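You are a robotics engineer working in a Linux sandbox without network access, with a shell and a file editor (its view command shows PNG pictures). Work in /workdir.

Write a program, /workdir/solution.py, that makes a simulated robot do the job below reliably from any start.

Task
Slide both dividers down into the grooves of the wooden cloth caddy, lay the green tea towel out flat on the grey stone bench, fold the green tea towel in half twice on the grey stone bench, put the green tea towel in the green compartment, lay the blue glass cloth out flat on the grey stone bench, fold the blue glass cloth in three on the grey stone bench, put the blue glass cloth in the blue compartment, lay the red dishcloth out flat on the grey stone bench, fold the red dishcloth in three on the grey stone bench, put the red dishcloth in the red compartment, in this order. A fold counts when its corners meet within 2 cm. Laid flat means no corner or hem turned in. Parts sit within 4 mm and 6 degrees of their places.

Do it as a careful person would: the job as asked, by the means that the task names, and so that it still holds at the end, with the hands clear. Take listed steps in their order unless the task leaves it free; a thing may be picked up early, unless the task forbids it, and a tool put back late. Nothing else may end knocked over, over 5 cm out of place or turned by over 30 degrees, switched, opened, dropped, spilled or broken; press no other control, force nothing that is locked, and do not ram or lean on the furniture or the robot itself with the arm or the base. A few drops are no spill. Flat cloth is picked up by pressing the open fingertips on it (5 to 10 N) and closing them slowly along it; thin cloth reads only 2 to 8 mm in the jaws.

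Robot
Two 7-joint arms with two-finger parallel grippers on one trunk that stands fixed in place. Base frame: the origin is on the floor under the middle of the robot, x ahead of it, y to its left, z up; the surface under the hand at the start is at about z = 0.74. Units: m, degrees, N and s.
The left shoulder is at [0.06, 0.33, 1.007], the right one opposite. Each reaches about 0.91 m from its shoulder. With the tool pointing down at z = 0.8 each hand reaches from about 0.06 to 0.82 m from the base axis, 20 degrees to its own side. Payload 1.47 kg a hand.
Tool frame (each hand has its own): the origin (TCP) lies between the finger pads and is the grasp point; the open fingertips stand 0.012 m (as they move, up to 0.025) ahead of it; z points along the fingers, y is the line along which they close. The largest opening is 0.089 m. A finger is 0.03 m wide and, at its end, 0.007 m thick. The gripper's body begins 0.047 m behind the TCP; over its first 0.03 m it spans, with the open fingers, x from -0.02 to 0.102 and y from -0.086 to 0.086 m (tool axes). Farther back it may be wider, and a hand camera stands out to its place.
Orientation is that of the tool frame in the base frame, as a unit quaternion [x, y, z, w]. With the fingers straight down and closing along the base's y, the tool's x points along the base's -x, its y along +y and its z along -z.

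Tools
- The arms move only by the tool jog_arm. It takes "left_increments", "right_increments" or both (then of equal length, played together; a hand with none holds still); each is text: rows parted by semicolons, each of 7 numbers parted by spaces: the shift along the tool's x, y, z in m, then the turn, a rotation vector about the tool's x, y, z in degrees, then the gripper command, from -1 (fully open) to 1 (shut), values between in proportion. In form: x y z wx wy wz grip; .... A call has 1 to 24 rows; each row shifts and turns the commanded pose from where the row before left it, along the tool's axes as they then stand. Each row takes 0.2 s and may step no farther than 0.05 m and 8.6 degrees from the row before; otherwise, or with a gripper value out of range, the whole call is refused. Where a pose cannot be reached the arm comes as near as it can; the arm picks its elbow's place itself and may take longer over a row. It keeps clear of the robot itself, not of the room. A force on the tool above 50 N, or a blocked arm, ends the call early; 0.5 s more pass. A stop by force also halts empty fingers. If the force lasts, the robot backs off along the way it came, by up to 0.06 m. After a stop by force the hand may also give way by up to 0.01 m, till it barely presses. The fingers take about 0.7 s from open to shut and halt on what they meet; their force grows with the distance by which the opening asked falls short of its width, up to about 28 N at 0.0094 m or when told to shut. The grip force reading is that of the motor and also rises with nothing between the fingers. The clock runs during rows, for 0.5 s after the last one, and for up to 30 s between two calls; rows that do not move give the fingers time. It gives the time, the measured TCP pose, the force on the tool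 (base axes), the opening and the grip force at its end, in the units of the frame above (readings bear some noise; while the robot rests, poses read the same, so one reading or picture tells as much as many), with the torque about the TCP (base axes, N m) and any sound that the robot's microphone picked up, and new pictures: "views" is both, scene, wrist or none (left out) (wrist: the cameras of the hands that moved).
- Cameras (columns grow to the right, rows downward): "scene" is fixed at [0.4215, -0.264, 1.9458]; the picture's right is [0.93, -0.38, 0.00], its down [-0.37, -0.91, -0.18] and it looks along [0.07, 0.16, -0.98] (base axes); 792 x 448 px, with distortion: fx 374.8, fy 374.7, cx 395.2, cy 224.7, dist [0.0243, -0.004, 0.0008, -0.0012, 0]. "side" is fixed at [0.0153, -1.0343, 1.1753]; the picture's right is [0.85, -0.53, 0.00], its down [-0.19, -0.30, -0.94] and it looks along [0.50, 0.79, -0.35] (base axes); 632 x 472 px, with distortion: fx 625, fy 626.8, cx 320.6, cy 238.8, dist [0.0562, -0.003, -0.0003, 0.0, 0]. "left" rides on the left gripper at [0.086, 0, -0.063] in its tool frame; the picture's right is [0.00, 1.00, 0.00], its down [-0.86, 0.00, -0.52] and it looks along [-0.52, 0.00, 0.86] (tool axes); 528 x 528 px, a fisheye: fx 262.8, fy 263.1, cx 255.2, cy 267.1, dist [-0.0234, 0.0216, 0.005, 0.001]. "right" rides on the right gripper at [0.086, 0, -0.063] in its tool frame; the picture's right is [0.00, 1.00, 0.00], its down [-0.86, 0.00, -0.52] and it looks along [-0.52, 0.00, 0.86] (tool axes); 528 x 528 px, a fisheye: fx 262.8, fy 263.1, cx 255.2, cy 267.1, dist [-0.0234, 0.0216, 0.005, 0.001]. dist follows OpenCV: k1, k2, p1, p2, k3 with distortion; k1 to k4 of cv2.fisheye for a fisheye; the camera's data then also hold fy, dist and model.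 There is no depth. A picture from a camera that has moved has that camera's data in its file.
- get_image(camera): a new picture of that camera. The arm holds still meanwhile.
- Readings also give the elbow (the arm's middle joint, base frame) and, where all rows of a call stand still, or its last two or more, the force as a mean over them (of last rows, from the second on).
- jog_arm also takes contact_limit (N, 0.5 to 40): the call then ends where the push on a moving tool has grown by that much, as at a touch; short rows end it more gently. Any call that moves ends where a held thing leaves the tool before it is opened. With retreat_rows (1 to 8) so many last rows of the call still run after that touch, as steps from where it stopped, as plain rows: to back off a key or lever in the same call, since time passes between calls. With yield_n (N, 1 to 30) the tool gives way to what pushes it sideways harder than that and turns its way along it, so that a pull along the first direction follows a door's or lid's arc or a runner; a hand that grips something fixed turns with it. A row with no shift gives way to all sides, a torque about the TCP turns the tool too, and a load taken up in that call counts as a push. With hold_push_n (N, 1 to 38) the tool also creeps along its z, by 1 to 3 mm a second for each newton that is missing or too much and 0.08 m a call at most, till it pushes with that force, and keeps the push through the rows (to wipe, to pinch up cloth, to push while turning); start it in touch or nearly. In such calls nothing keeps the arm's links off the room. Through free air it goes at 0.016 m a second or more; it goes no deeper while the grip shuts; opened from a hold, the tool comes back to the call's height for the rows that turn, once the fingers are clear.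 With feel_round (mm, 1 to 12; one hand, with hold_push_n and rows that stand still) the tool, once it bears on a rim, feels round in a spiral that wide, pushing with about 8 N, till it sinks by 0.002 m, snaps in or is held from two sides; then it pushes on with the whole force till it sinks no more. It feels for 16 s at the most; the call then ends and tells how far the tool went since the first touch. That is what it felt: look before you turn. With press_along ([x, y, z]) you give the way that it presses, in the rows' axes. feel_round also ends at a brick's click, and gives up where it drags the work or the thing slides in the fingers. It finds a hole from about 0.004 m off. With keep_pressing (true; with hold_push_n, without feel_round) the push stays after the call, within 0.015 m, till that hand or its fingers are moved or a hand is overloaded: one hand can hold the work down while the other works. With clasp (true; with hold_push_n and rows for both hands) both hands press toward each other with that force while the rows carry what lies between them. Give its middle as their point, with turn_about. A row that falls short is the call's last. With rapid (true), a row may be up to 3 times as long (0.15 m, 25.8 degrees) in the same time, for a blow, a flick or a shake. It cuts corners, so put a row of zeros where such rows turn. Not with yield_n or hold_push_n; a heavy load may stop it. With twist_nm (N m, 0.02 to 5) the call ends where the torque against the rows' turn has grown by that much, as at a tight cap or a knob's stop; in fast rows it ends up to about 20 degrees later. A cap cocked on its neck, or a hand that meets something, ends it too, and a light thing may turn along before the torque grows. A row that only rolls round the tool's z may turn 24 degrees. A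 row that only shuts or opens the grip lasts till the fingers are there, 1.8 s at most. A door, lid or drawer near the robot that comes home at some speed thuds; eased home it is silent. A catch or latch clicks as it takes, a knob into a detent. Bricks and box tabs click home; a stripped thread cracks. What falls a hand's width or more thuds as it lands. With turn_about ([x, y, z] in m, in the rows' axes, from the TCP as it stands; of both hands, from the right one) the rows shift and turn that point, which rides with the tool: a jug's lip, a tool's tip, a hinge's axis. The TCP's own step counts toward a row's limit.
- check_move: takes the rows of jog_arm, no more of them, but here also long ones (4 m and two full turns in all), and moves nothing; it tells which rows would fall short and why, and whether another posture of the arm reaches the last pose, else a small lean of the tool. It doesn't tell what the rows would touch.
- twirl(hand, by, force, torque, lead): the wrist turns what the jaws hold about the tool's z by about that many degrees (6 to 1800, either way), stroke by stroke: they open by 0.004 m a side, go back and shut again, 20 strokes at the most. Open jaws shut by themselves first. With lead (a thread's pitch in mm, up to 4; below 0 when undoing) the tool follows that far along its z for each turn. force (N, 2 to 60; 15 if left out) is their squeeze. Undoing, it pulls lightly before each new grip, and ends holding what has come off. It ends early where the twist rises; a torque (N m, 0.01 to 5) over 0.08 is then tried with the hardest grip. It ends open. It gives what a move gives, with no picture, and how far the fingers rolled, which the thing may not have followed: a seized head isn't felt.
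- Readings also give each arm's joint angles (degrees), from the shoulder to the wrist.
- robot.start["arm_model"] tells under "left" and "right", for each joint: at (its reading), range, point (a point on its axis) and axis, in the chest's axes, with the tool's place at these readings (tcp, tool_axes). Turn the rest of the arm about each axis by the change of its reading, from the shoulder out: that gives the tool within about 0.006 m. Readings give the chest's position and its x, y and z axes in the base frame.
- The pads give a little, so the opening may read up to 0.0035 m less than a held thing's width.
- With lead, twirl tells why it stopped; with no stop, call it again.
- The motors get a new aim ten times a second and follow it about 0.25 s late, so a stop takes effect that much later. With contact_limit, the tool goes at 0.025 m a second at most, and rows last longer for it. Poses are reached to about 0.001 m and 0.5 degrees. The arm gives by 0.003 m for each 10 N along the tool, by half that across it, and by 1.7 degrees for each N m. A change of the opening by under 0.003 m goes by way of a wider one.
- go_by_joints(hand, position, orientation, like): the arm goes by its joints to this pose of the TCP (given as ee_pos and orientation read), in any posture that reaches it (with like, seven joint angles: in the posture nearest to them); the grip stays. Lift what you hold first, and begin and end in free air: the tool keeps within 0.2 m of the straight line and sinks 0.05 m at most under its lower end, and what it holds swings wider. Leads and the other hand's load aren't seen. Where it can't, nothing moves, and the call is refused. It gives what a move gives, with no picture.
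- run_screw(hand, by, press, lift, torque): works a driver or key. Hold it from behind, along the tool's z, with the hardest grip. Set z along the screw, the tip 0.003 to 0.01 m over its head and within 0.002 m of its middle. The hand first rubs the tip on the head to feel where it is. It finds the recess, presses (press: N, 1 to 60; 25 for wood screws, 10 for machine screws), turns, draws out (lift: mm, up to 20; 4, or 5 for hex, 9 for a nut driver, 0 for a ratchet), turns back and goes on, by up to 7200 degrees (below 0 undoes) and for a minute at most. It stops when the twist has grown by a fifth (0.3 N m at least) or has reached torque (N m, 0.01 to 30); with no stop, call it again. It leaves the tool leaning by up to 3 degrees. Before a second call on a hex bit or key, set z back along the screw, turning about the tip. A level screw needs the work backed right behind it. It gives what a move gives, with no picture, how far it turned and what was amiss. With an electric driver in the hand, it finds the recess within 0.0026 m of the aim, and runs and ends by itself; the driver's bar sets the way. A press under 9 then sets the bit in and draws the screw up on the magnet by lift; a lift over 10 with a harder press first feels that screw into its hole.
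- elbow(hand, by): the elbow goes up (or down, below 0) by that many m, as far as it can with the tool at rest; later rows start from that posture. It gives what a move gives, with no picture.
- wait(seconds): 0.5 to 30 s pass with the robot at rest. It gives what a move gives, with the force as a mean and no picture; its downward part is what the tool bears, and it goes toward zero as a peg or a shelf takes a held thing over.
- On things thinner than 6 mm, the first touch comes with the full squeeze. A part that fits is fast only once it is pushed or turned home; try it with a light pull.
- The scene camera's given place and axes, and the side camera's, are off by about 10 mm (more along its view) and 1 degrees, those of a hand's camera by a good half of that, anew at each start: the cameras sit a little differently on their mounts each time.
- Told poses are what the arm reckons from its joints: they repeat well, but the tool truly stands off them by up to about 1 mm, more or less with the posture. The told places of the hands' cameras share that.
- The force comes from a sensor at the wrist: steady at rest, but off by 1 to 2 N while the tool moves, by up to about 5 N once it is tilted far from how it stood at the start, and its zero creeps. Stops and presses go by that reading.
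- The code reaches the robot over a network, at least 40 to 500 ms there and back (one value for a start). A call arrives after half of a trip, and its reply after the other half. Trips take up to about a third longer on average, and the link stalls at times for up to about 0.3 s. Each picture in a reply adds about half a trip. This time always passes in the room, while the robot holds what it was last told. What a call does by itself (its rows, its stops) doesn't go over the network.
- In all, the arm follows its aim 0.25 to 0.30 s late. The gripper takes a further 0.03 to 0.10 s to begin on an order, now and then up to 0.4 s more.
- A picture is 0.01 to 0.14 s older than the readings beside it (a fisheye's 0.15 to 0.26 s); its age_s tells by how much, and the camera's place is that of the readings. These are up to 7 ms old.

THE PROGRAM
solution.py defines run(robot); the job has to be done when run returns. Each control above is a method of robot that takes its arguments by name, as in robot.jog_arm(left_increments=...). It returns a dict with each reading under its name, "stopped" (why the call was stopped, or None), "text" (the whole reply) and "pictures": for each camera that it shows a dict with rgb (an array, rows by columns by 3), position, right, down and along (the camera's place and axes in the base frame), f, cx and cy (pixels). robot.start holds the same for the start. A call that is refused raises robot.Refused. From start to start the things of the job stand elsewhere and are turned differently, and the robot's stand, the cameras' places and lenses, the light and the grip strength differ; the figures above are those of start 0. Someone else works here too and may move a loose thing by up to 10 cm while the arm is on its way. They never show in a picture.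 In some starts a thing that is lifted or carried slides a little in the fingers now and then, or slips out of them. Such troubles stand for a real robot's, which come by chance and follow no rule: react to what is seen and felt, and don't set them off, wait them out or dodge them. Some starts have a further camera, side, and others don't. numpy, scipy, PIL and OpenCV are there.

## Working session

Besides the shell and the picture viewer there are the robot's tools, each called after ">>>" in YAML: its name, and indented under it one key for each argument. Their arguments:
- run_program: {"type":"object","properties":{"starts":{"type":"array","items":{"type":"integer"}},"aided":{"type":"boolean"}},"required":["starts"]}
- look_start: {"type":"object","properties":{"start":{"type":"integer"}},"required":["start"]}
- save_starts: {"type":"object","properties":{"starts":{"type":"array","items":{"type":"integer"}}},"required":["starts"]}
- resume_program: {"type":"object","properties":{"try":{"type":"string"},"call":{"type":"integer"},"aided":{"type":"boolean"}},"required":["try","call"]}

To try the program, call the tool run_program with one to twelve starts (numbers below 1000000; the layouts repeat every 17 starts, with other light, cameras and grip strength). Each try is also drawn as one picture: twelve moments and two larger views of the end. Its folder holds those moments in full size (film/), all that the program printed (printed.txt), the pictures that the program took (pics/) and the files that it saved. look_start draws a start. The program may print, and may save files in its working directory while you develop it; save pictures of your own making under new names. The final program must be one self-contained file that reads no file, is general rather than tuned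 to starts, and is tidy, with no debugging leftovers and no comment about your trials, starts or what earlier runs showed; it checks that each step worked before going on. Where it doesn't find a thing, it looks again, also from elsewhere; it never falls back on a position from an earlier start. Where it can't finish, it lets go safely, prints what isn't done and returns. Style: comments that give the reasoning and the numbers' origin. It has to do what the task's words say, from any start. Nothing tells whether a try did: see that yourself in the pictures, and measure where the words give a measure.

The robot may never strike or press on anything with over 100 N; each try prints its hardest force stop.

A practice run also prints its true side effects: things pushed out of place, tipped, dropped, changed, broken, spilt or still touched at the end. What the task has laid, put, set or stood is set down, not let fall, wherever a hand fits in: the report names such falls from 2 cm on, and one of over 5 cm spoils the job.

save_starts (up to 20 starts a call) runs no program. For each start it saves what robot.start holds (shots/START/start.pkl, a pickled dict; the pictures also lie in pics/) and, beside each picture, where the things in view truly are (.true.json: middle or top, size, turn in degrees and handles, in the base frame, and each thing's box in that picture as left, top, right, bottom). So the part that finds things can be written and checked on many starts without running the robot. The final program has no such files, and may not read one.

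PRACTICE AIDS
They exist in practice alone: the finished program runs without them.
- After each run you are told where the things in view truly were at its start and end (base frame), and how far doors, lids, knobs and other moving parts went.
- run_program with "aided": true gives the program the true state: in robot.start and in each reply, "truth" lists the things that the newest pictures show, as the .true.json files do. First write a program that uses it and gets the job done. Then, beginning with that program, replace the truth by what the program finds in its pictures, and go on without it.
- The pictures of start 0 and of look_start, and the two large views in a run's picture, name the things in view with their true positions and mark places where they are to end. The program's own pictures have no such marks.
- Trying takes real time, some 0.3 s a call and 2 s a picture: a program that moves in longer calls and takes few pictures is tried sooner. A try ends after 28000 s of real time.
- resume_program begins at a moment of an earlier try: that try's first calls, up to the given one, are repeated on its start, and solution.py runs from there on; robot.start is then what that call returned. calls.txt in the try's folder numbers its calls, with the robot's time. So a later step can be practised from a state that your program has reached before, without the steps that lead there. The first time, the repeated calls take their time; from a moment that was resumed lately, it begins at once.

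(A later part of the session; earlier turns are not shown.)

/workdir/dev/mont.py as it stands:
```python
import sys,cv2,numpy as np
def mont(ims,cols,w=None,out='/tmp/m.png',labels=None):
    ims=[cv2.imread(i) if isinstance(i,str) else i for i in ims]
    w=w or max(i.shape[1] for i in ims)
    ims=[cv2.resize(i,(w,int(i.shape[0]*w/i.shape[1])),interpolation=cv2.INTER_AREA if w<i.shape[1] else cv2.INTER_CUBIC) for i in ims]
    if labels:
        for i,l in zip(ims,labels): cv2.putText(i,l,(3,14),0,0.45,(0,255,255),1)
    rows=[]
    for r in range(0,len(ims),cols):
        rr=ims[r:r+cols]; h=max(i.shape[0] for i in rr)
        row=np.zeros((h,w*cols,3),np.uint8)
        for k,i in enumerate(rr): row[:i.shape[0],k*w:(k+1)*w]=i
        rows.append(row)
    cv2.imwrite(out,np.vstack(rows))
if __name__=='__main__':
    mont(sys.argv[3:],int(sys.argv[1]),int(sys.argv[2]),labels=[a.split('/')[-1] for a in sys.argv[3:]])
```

View /tmp/m.png

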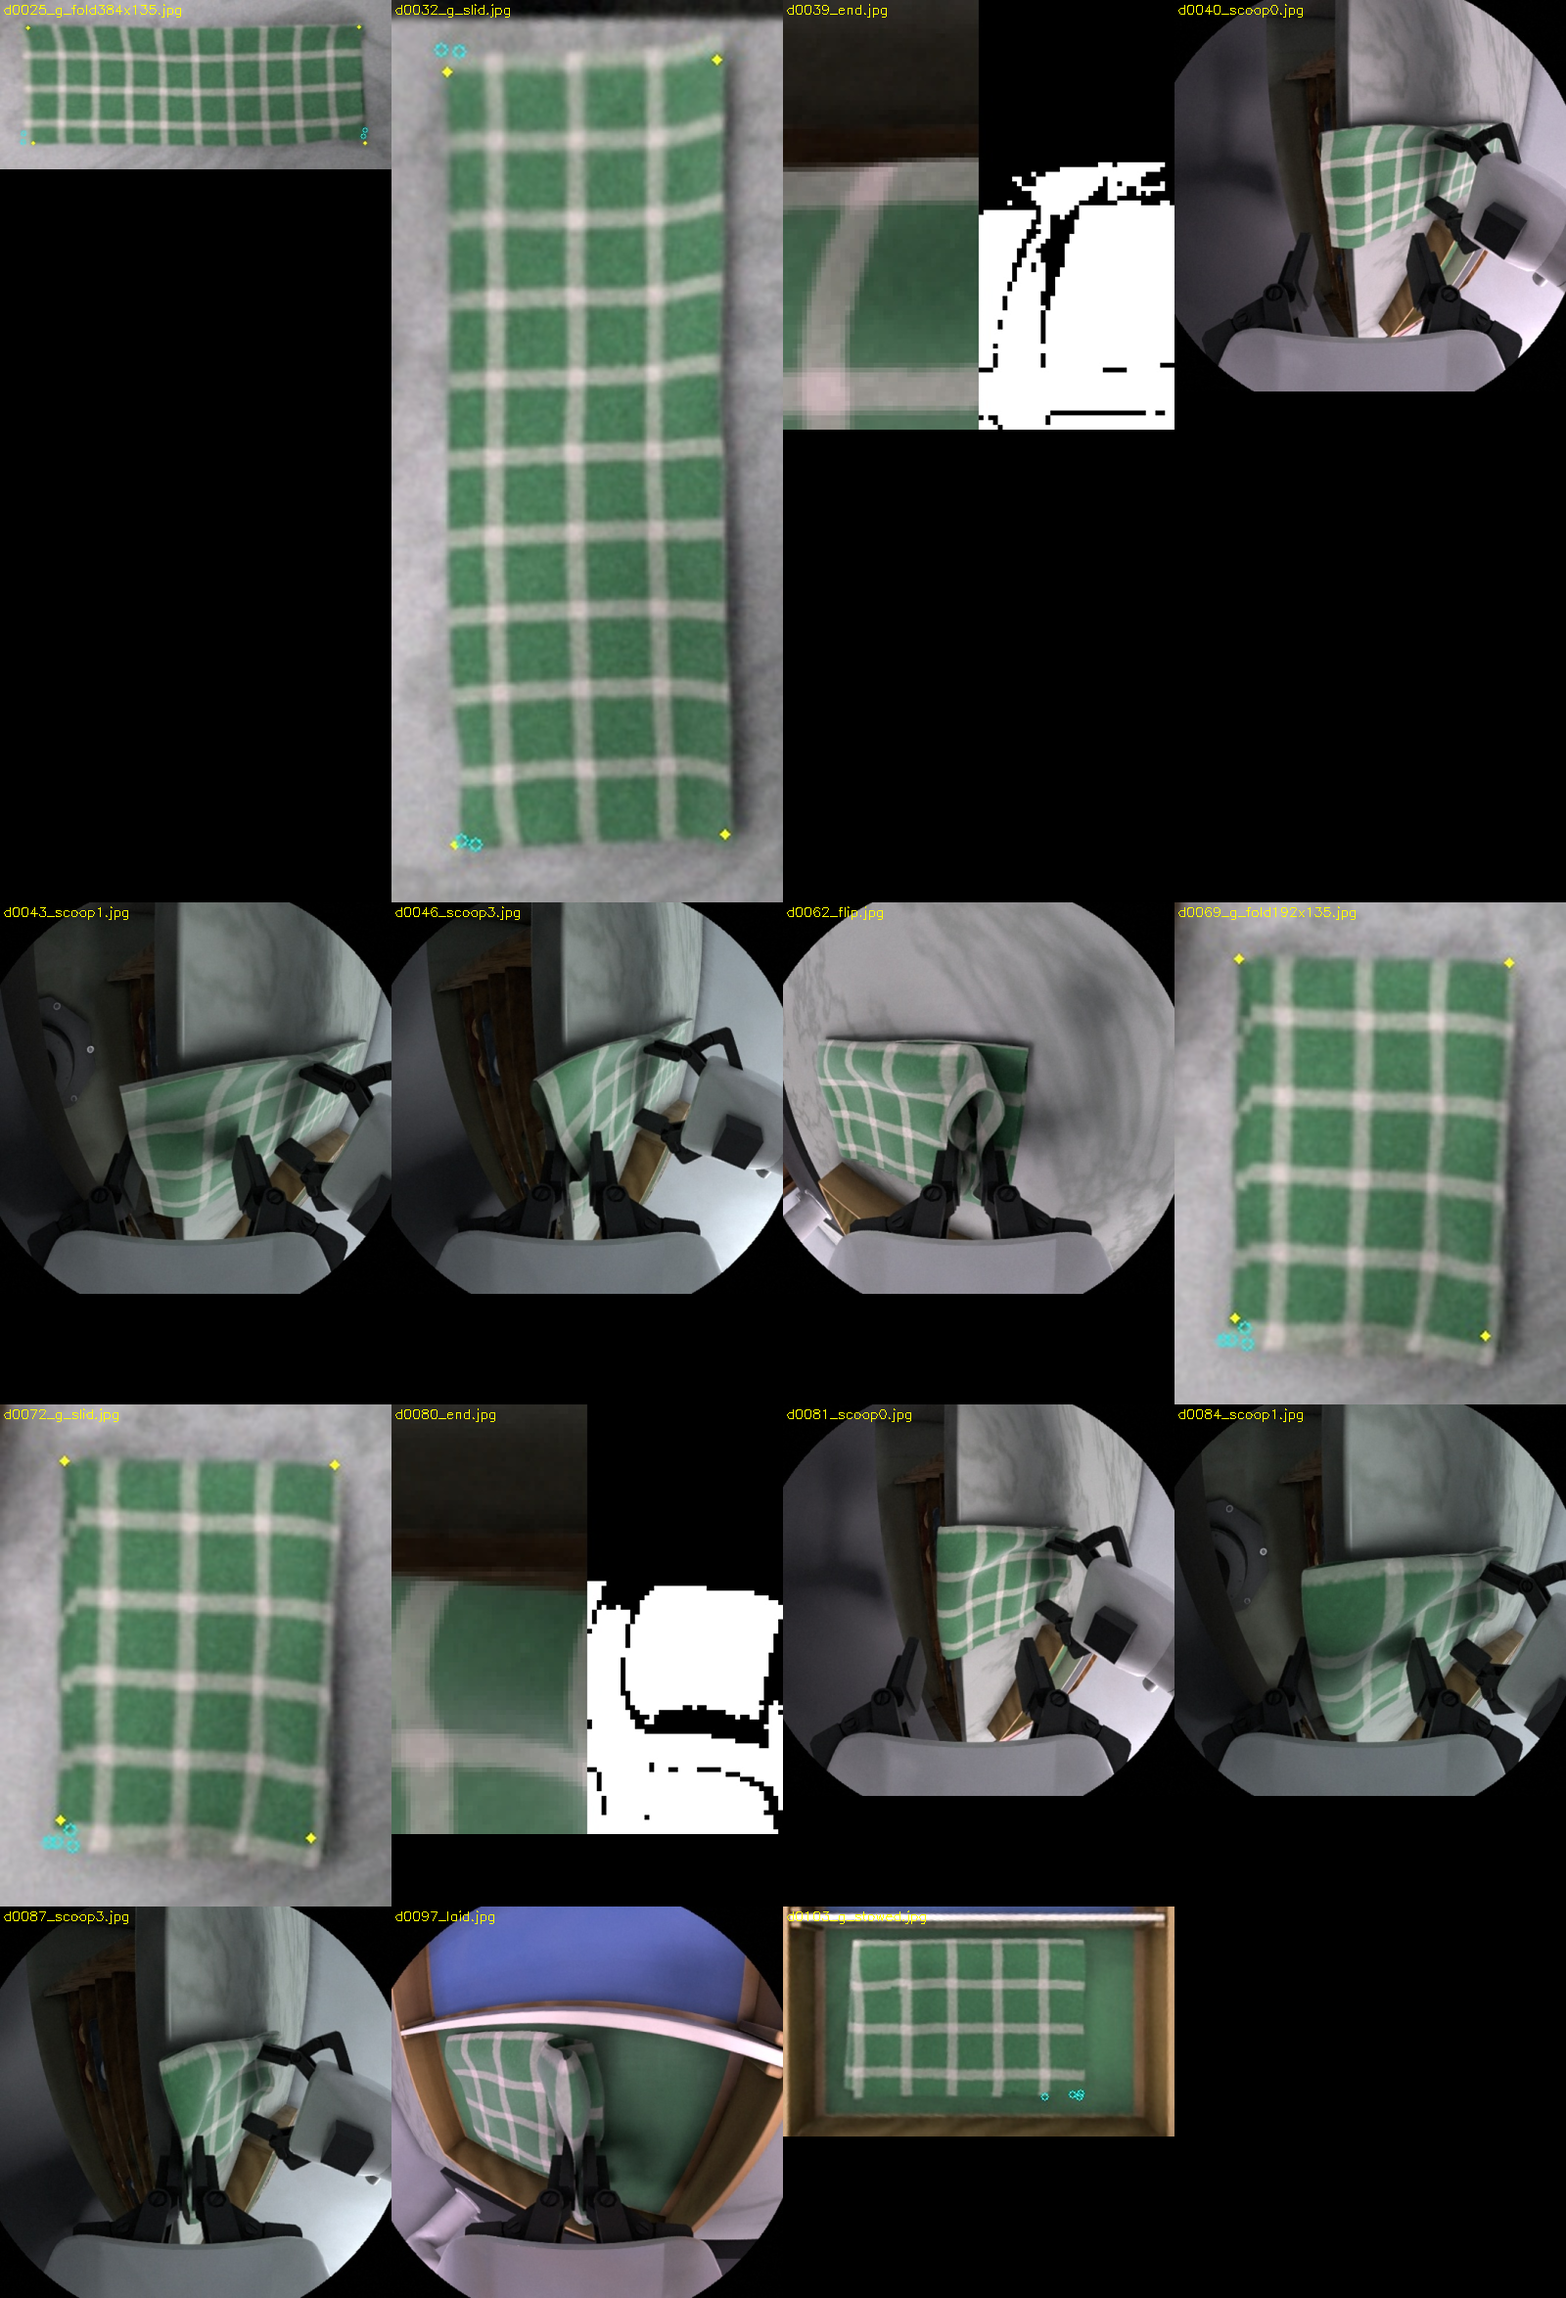

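```bash
cd /workdir/dev; cat src/d_outline.py; grep -E "depth|seated|TROUBLE" ../runs/027_start7[4689]/log.txt | cut -c14-150 | head -50
```

```text
# ---------------------------------------------------------------- seeing cloth

CLOTH_SIZE = {"green": (0.384, 0.27), "blue": (0.239, 0.239), "red": (0.238, 0.238)}  # without white hems


class Tip:
    """A convex corner of a silhouette. outward is the bearing of its bisector, out of the cloth, and
    trust the chance that it is one of the cloth's own corners and not the end of a crease.
    clean is near 1 where it also lies open: square, and with the weave along both edges."""

    def __init__(self, xy, outward, trust=1.0, clean=1.0):
        self.xy, self.outward, self.trust, self.clean = np.array(xy, float), outward, trust, clean


def fit_line(points):
    """A point on the best line through the points, and its direction from the first to the last."""
    middle = points.mean(axis=0)
    direction = np.linalg.svd(points - middle, full_matrices=False)[2][0]
    return middle, direction * np.sign(direction @ (points[-1] - points[0]))


def crossing(first, second):
    (p, a), (q, b) = first, second
    return p + a * np.linalg.lstsq(np.column_stack([a, -b]), q - p, rcond=None)[0][0]


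class Outline:
    """A cloth's silhouette on the bench."""

    def __init__(self, view, colour, rough, shown):
        self.view, self.colour = view, colour
        self.grid = grid = Grid(rough.min(axis=0) - 0.03, rough.max(axis=0) + 0.03, BENCH_Z + 0.003, 0.001)
        self.rgb = view.sample(grid.points)
        self.dye = tint(cv2.GaussianBlur(self.rgb, (0, 0), 1.0), colour) * shown(grid)
        dyed = (self.dye > 0.4 * np.median(self.dye[self.dye > 0.14])).astype(np.uint8)
        # Closing bridges the white lines of the pattern.
        closed = cv2.morphologyEx(cv2.medianBlur(dyed, 3), cv2.MORPH_CLOSE, grid.disc(0.009))
        border = max(cv2.findContours(closed, cv2.RETR_EXTERNAL, cv2.CHAIN_APPROX_NONE)[0], key=cv2.contourArea)
        self.mask = cv2.drawContours(np.zeros_like(closed), [border], 0, 1, -1)
        self.area = float(self.mask.sum()) * grid.cell ** 2
        self.inside = grid.xy[::4, ::4][self.mask[::4, ::4] > 0]
        self.centre = self.inside.mean(axis=0)
        self.whole = bool(view.sees(grid.points)[cv2.dilate(self.mask, grid.disc(0.008)) > 0].all())
        rim = ndimage.gaussian_filter1d(grid.low + border[:, 0, ::-1] * grid.cell, 1.5, axis=0, mode="wrap")
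        if cv2.contourArea(rim.astype(np.float32), oriented=True) < 0:
            rim = rim[::-1]
        way = np.r_[0, np.cumsum(np.linalg.norm(np.diff(rim, axis=0), axis=1))]
        self.rim = np.column_stack([np.interp(np.arange(0, way[-1], 0.001), way, c) for c in rim.T])  # anticlockwise, 1 mm apart
        self.slope = (np.gradient(self.dye, axis=0) + 1j * np.gradient(self.dye, axis=1)) * cv2.erode(self.mask, grid.disc(0.003))
        self.tips = self.find_tips()

    def nearest(self, xy):
        return self.rim[np.linalg.norm(self.rim - xy, axis=1).argmin()]

    def box(self):
        """The frame, along its length and pointing away from the robot, and the size of the least box around it."""
        middle, size, yaw = cv2.minAreaRect((self.rim * 1000).astype(np.float32))
        return Frame(*np.array(middle) / 1000, wrap(yaw + 90 * (size[1] > size[0]), 180)), np.sort(size)[::-1] / 1000

    def along_weave(self, xy, direction):
        """Near 1 where the pattern at xy runs along or square to direction, as it does at a hem."""
        slope = self.slope[np.linalg.norm(self.grid.xy - xy, axis=-1) < 0.022] / complex(*direction)
        strength = np.abs(slope) ** 2
        return float((strength * np.cos(4 * np.angle(slope))).sum() / (strength.sum() + 0.03))

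    def find_tips(self):
        rim = self.rim
        before, after = rim - np.roll(rim, 20, axis=0), np.roll(rim, -20, axis=0) - rim
        bend = np.degrees(np.arctan2(before[:, 0] * after[:, 1] - before[:, 1] * after[:, 0], (before * after).sum(axis=1)))
        tips = []
        for i in np.flatnonzero((bend == ndimage.maximum_filter1d(bend, 31, mode="wrap")) & (bend > 35)):
            edges = [fit_line(rim[(i + sign * np.arange(4, 28)) % len(rim)]) for sign in (-1, 1)]
            apex = crossing(*edges)
            if norm(apex - rim[i]) > 0.008:
                apex = rim[i]
            (_, a), (_, b) = edges
            angle = np.degrees(np.arccos(np.clip(a @ b, -1, 1)))
            # A crease through a hem makes an angle above 90 degrees, with one edge askew to the weave,
            # and it lies nearer to the middle than the corner that it hides.
            weave = [self.along_weave(p + 0.008 * d, d) for p, d in edges]
            odds = (90 - angle) / 20 + 1.6 * sum(weave) + 3.5 * (norm(apex - self.centre) / np.sqrt(self.area) - 0.9)
            clean = np.exp(-((angle - 90) / 20) ** 2) * np.clip(min(weave) / 0.7, 0, 1)
            tips.append(Tip(apex, bearing(-a - b), 1 / (1 + np.exp(-odds)), clean))
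        return tips


class Quad:
    """The four straight sides that fit an outline best. Its corners go anticlockwise from the near right one."""

    def __init__(self, outline):
        rim = outline.rim
        corners = cv2.boxPoints(cv2.minAreaRect((rim * 1000).astype(np.float32))) / 1000
        corners = np.array(sorted(corners, key=lambda c: bearing(c - outline.centre)), float)
        for _ in range(2):
            ends = [np.linalg.norm(rim - c, axis=1).argmin() for c in corners]
            runs = [np.roll(rim, -a, axis=0)[:max((b - a) % len(rim), 10)] for a, b in zip(ends, np.roll(ends, -1))]
            runs = [run[len(run) // 10:-len(run) // 10] for run in runs]
            lines = [fit_line(run) for run in runs]
            corners = np.array([crossing(lines[i - 1], lines[i]) for i in range(4)])
        self.corners = corners
        self.sides = np.roll(corners, -1, axis=0) - corners
        self.lengths = np.linalg.norm(self.sides, axis=1)


class Spread:
    """What an outline lacks of the whole cloth lying out."""

    def __init__(self, outline):
        rim = outline.rim
        self.corners = self.full_corners(outline)
        self.fill = outline.area / np.prod(CLOTH_SIZE[outline.colour])
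        ends = [np.linalg.norm(rim - c, axis=1).argmin() for c in self.corners]
        self.shown = rim[ends]
        self.missing = np.linalg.norm(self.corners - self.shown, axis=1)
        self.hems = np.roll(self.corners, -1, axis=0) - self.corners
        # A limp cloth lies a little askew, so each corner is judged by its own two hems.
        points = np.array([crossing(*(fit_line(rim[(end + sign * np.arange(16, 56)) % len(rim)]) for sign in (-1, 1))) for end in ends])
        self.blunt = np.array([norm(p - outline.nearest(p)) for p in points])
        self.short = np.linalg.norm(self.hems, axis=1) - np.linalg.norm(np.roll(points, -1, axis=0) - points, axis=1)
        self.opened = self.fill > 0.72 and self.missing.max() < 0.1
        # The narrowest flap that stays turned in is 15 mm wide, and as a dog's ear 10 mm deep.
        self.flat = self.fill > 0.93 and self.blunt.max() < 0.0065 and self.short.max() < 0.012

    @staticmethod
    def full_corners(outline):
        """The rectangle of the cloth's size that covers the outline and runs along as much of the rim as it can."""
        half, best = np.array(CLOTH_SIZE[outline.colour]) / 2, (-np.inf, None)
        for yaw in np.arange(0, 180, 0.5):
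            frame = Frame(0, 0, yaw)
            rim = frame.to_own(outline.rim[::3])
            low, high = np.percentile(rim, [4, 96], axis=0)
            for flush in ((0, 0), (0, 1), (1, 0), (1, 1)):
                middle = np.where(flush, high - half, low + half)
                beyond = (np.abs(rim - middle) - half).max(axis=1)
                score = np.exp(-(beyond / 0.004) ** 2).sum() - np.maximum(beyond - 0.004, 0).sum() / 0.005
                if score > best[0]:
                    best = (score, frame.to_base(middle + half * CORNERS))
        return best[1]


def find_cloth(view, colour, work, anywhere=False):
    """The outline of a cloth on the bench (anywhere: on the caddy too), or None where too little of it shows."""
    def shown(grid):
        middle, width = COMPARTMENTS[colour]
        uv = work.caddy.to_own(grid.xy)
        clear = (np.abs(uv - [0, middle]) > [CADDY_HALF[0], width / 2 + 0.01] if anywhere else np.abs(uv) > CADDY_HALF).any(axis=-1)
        if work.tray and colour == "red":
            clear &= (np.abs(work.tray.to_own(grid.xy)) > TRAY_HALF + 0.015).any(axis=-1)
        return view.sees(grid.points) & clear & (grid.xy[..., 0] > work.front)

    grid = Grid((work.front, -1.25), (work.back + 0.03, work.left_wall + 0.03), BENCH_Z, 0.004)
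    near = np.linalg.norm(grid.xy - view.position[:2], axis=-1) < 1.3 * (view.position[2] - BENCH_Z)
    dyed = ((tint(view.sample(grid.points), colour) > 0.16) & shown(grid) & near).astype(np.uint8)
    blobs = cv2.morphologyEx(cv2.medianBlur(dyed, 3), cv2.MORPH_CLOSE, grid.disc(0.016))
    count, labels, stats, _ = cv2.connectedComponentsWithStats(blobs)
    if count < 2 or stats[1:, cv2.CC_STAT_AREA].max() * grid.cell ** 2 < 0.003:
        return None
    return Outline(view, colour, grid.xy[labels == 1 + stats[1:, cv2.CC_STAT_AREA].argmax()], shown)
tart74/log.txt:depth 0 0.002 off [-0.0006  0.0001] yaw err -0.3 tilt torque -0.04
tart74/log.txt:depth 0.0015 0.01 off [-0.0006  0.0001] yaw err 0.19 tilt torque -0.04
tart74/log.txt:depth 0.0025 0.0179 off [ 0.0007 -0.0002] yaw err 0.03 tilt torque 0.01
tart74/log.txt:depth 0.0035 0.0247 off [0.0007 0.0003] yaw err -0.14 tilt torque -0.05
tart74/log.txt:depth 0.0045 0.0309 off [-0.0008 -0.0001] yaw err 0.03 tilt torque -0.01
tart74/log.txt:depth end 0.04530000000000001
tart74/log.txt:seated? [-0.0004  0.0006]
tart74/log.txt:seated? [-0.034   0.0106]
tart74/log.txt:depth 0 0.0016 off [ 0.0001 -0.0009] yaw err -0.21 tilt torque -0.02
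tart74/log.txt:depth 0.0015 0.0064 off [0.0005 0.0001] yaw err 0.11 tilt torque -0.03
tart74/log.txt:depth 0.0025 0.0131 off [-0.0004  0.0002] yaw err 0.19 tilt torque 0.03
tart74/log.txt:depth 0.0035 0.0209 off [0.0003 0.    ] yaw err 0.11 tilt torque -0.01
tart74/log.txt:depth 0.0045 0.0266 off [0.0003 0.0003] yaw err -0.21 tilt torque 0.01
tart74/log.txt:depth 0.0045 0.0325 off [-0.0002 -0.0003] yaw err -0.05 tilt torque 0.01
tart74/log.txt:depth end 0.04599999999999993
tart74/log.txt:seated? [-0.001   0.0008]
tart74/log.txt:seated? [-0.0014  0.0013]
tart76/log.txt:depth 0 0.0002 off [0.0007 0.0002] yaw err 0.13 tilt torque -0.03
tart76/log.txt:depth 0.0015 0.0061 off [-0.     -0.0001] yaw err 0.13 tilt torque -0.05
tart76/log.txt:depth 0.0025 0.0125 off [-0.0001  0.0003] yaw err -0.03 tilt torque -0.04
tart76/log.txt:depth 0.0035 0.0191 off [ 0.0003 -0.0002] yaw err -0.03 tilt torque -0.15
tart76/log.txt:depth 0.0045 0.0239 off [ 0.0007 -0.0004] yaw err -0.03 tilt torque -0.13
tart76/log.txt:depth 0.0045 0.0282 off [-0.0009  0.0006] yaw err -0.03 tilt torque -0.06
tart76/log.txt:depth end 0.04499999999999993
tart76/log.txt:seated? [0.001  0.0004]
tart76/log.txt:seated? [0.0322 0.0093]
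tart76/log.txt:depth 0 0.0014 off [-0.0006  0.0007] yaw err 0.26 tilt torque 0.13
tart76/log.txt:depth 0.0015 0.0058 off [ 0.0002 -0.0006] yaw err -0.39 tilt torque -0.41
tart76/log.txt:depth 0.0025 0.0104 off [-0.0003 -0.0001] yaw err 0.1 tilt torque -0.13
tart76/log.txt:depth 0.0035 0.0163 off [0.0003 0.0002] yaw err -0.07 tilt torque -0.17
tart76/log.txt:depth 0.0045 0.0207 off [-0.     -0.0004] yaw err 0.1 tilt torque -0.1
tart76/log.txt:depth 0.0045 0.0254 off [-0.0002  0.0003] yaw err 0.1 tilt torque -0.1
tart76/log.txt:depth end 0.04519999999999991
tart76/log.txt:seated? [-0.     -0.0007]
tart76/log.txt:seated? [-0.0004  0.0001]
tart78/log.txt:depth 0 -0.0052 off [ 0.0002 -0.0016] yaw err 0.19 tilt torque 0.04
tart78/log.txt:depth 0.0015 -0.0048 off [ 0.0009 -0.0004] yaw err -0.05 tilt torque 0.0
tart78/log.txt:depth 0.0025 -0.0047 off [ 0.0005 -0.0003] yaw err -0.14 tilt torque 0.03
tart78/log.txt:depth 0.0035 -0.0046 off [0.0001 0.0006] yaw err 0.03 tilt torque -0.03
tart78/log.txt:depth 0.0045 -0.0045 off [-0.0008  0.0001] yaw err 0.19 tilt torque -0.01
tart78/log.txt:depth 0.0045 -0.0045 off [ 0.0017 -0.0004] yaw err -0.3 tilt torque -0.08
tart78/log.txt:depth end -0.0043000000000000815
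tart78/log.txt:TROUBLE the divider does not enter its grooves
tart78/log.txt:    DEV.log("TROUBLE", trouble); assert not self.holding()  #DEV
tart79/log.txt:depth 0 0.0013 off [-0.      0.0005] yaw err 0.19 tilt torque -0.24
tart79/log.txt:depth 0.0015 0.0033 off [-0.0007 -0.0007] yaw err -0.38 tilt torque -0.17
tart79/log.txt:depth 0.0025 0.0049 off [-0.0002 -0.    ] yaw err -0.38 tilt torque -0.32
tart79/log.txt:depth 0.0035 0.0058 off [0.0009 0.0007] yaw err 0.19 tilt torque -0.3
tart79/log.txt:depth 0.0045 0.0074 off [ 0.0001 -0.0008] yaw err 0.11 tilt torque -0.32
tart79/log.txt:depth 0.0045 0.0083 off [0.0002 0.    ] yaw err 0.11 tilt torque -0.34
```

```bash
cd /workdir/runs; grep -l "divider" */log.txt >/dev/null; for f in */log.txt; do n=$(grep -n -m1 "STOP.*left the tool" $f | cut -c1-60); if [ -n "$n" ]; then k=$(echo $n | sed -E 's/.*#([0-9]+) .*/\1/'); if [ $k -lt 75 ] && grep -q "fit divider" $f; then echo $f $n; fi; fi; done | head
```

```text
008_start20/log.txt 130:#57 jog_arm {'right_increments': 1} real 1/133 sim 95.6
008_start24/log.txt 70:#34 jog_arm {'right_increments': 1} real 1/73 sim 61.0 ST
```

```bash
cd /workdir/dev; ls ../runs/008_start20/pics/*right.png | tail -12 | tr '\n' ' '; echo; ls ../runs/008_start24/pics/*right.png | tail -22| tr '\n' ' '; sed -n 122,134p ../runs/008_start20/log.txt | cut -c1-200;  sed -n 62,74p ../runs/008_start24/log.txt | cut -c1-200
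```

```text
../runs/008_start20/pics/079_right.png ../runs/008_start20/pics/081_right.png ../runs/008_start20/pics/084_right.png ../runs/008_start20/pics/086_right.png ../runs/008_start20/pics/089_right.png ../runs/008_start20/pics/091_right.png ../runs/008_start20/pics/094_right.png ../runs/008_start20/pics/096_right.png ../runs/008_start20/pics/098_right.png ../runs/008_start20/pics/101_right.png ../runs/008_start20/pics/103_right.png ../runs/008_start20/pics/106_right.png 
../runs/008_start24/pics/000_right.png ../runs/008_start24/pics/009_right.png ../runs/008_start24/pics/011_right.png ../runs/008_start24/pics/014_right.png ../runs/008_start24/pics/016_right.png ../runs/008_start24/pics/027_right.png ../runs/008_start24/pics/030_right.png ../runs/008_start24/pics/032_right.png ../runs/008_start24/pics/034_right.png ../runs/008_start24/pics/042_right.png ../runs/008_start24/pics/047_right.png ../runs/008_start24/pics/050_right.png ../runs/008_start24/pics/052_right.png ../runs/008_start24/pics/060_right.png       r [0.5044, -0.5914, 0.7829] F [-0.5, -0.4, 0.4] T [0.0, -0.08, 0.03] gap 0.0048 26.5 elb [ 0.21 -0.41  1.25] [-30  24  -1 118   0  38 -25]
#54 jog_arm {'right_increments': 4} real 2/125 sim 91.0
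      r [0.5043, -0.5912, 0.8435] F [-0.1, -0.4, -0.2] T [0.05, -0.02, -0.01] gap 0.0048 26.2 elb [ 0.18 -0.4   1.27] [-29  18  -1 116   0  46 -25]
#55 jog_arm {'right_increments': 12} real 4/129 sim 94.0
      r [0.4471, -0.2504, 0.8443] F [-0.2, 0.0, 0.2] T [0.01, -0.03, -0.01] gap 0.0 21.0 elb [ 0.1  -0.32  1.3 ] [ -9  -3  20 142   2  40 -70]
#56 get_image {'camera': 'right'} real 1/131 sim 94.0
spot caddy [ 0.5356 -0.2661] 260.1259798741588 0.62
fit caddy [  0.5351  -0.2667 259.8033  -0.0001  -0.0023   0.004    0.2499   0.1877   0.1011] n [28. 83.] median miss 0.243
#57 jog_arm {'right_increments': 1} real 1/133 sim 95.6 STOP stopped in row 1 (right hand): the held thing left the tool; the commanded pose is now the measured one
      r [0.447, -0.2512, 0.8442] F [0.1, 0.0, -0.5] T [0.0, 0.03, -0.01] gap 0.0 20.7 elb [ 0.1  -0.32  1.3 ] [ -9  -3  20 143   2  40 -70]
TROUBLE stopped in row 1 (right hand): the held thing left the tool; the commanded pose is now the measured one
#58 jog_arm {'right_increments': 1} real 1/134 sim 96.5
      r [0.4474, -0.2508, 0.86] F [-0.4, -0.1, 0.5] T [0.02, -0.06, -0.01] gap 0.0 21.4 elb [ 0.09 -0.32  1.3 ] [ -8  -5  20 142   3  43 -70]
      r [0.4192, -0.5393, 0.7832] F [0.2, 0.2, 0.3] T [0.01, 0.04, 0.03] gap 0.0049 21.6 elb [ 0.15 -0.38  1.29] [-30  10  -1 140   1  30 -25]
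#31 jog_arm {'right_increments': 4} real 2/64 sim 55.9
      r [0.4193, -0.5388, 0.8432] F [0.0, -0.2, -0.4] T [0.04, 0.01, -0.01] gap 0.0049 21.0 elb [ 0.11 -0.36  1.3 ] [-29   1  -1 138   0  41 -25]
#32 jog_arm {'right_increments': 12} real 6/70 sim 59.1
      r [0.4954, -0.214, 0.8407] F [0.2, -0.1, 0.2] T [0.02, 0.03, 0.01] gap 0.0 18.0 elb [ 0.15 -0.32  1.29] [ -5   8  20 131  -4  42 -55]
#33 get_image {'camera': 'right'} real 1/72 sim 59.1
spot caddy [ 0.5241 -0.2231] 73.11441461260291 0.81
fit caddy [ 0.5253 -0.2227 73.2042 -0.0027 -0.0037 -0.007  -0.1424 -0.2488 -0.2734] n [ 40. 136.] median miss 0.186
#34 jog_arm {'right_increments': 1} real 1/73 sim 61.0 STOP stopped in row 1 (right hand): the held thing left the tool; the commanded pose is now the measured one
      r [0.4955, -0.2142, 0.8409] F [0.1, 0.1, -0.2] T [-0.01, 0.03, 0.02] gap 0.0 18.3 elb [ 0.15 -0.32  1.29] [ -5   8  20 131  -4  42 -55]
TROUBLE stopped in row 1 (right hand): the held thing left the tool; the commanded pose is now the measured one
#35 jog_arm {'right_increments': 1} real 1/75 sim 62.0
      r [0.4947, -0.2148, 0.8601] F [0.3, -0.2, 0.2] T [0.04, 0.04, 0.02] gap 0.0 17.8 elb [ 0.14 -0.32  1.29] [ -5   5  20 130  -3  45 -56]
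```

```bash
cd /workdir/dev; python3 mont.py 4 400 ../runs/008_start20/pics/{076,079,081}_right.png ../runs/008_start24/pics/{042,047,050,060}_right.png 2>&1 | tail -1;  ls ../runs/008_start20/pics/*right.png | tr '\n' ' ' | sed 's|../runs/008_start20/pics/||g'
```

```text
000_right.png 009_right.png 011_right.png 014_right.png 016_right.png 027_right.png 030_right.png 032_right.png 034_right.png 042_right.png 059_right.png 062_right.png 064_right.png 072_right.png 076_right.png 079_right.png 081_right.png 084_right.png 086_right.png 089_right.png 091_right.png 094_right.png 096_right.png 098_right.png 101_right.png 103_right.png 106_right.png 
```

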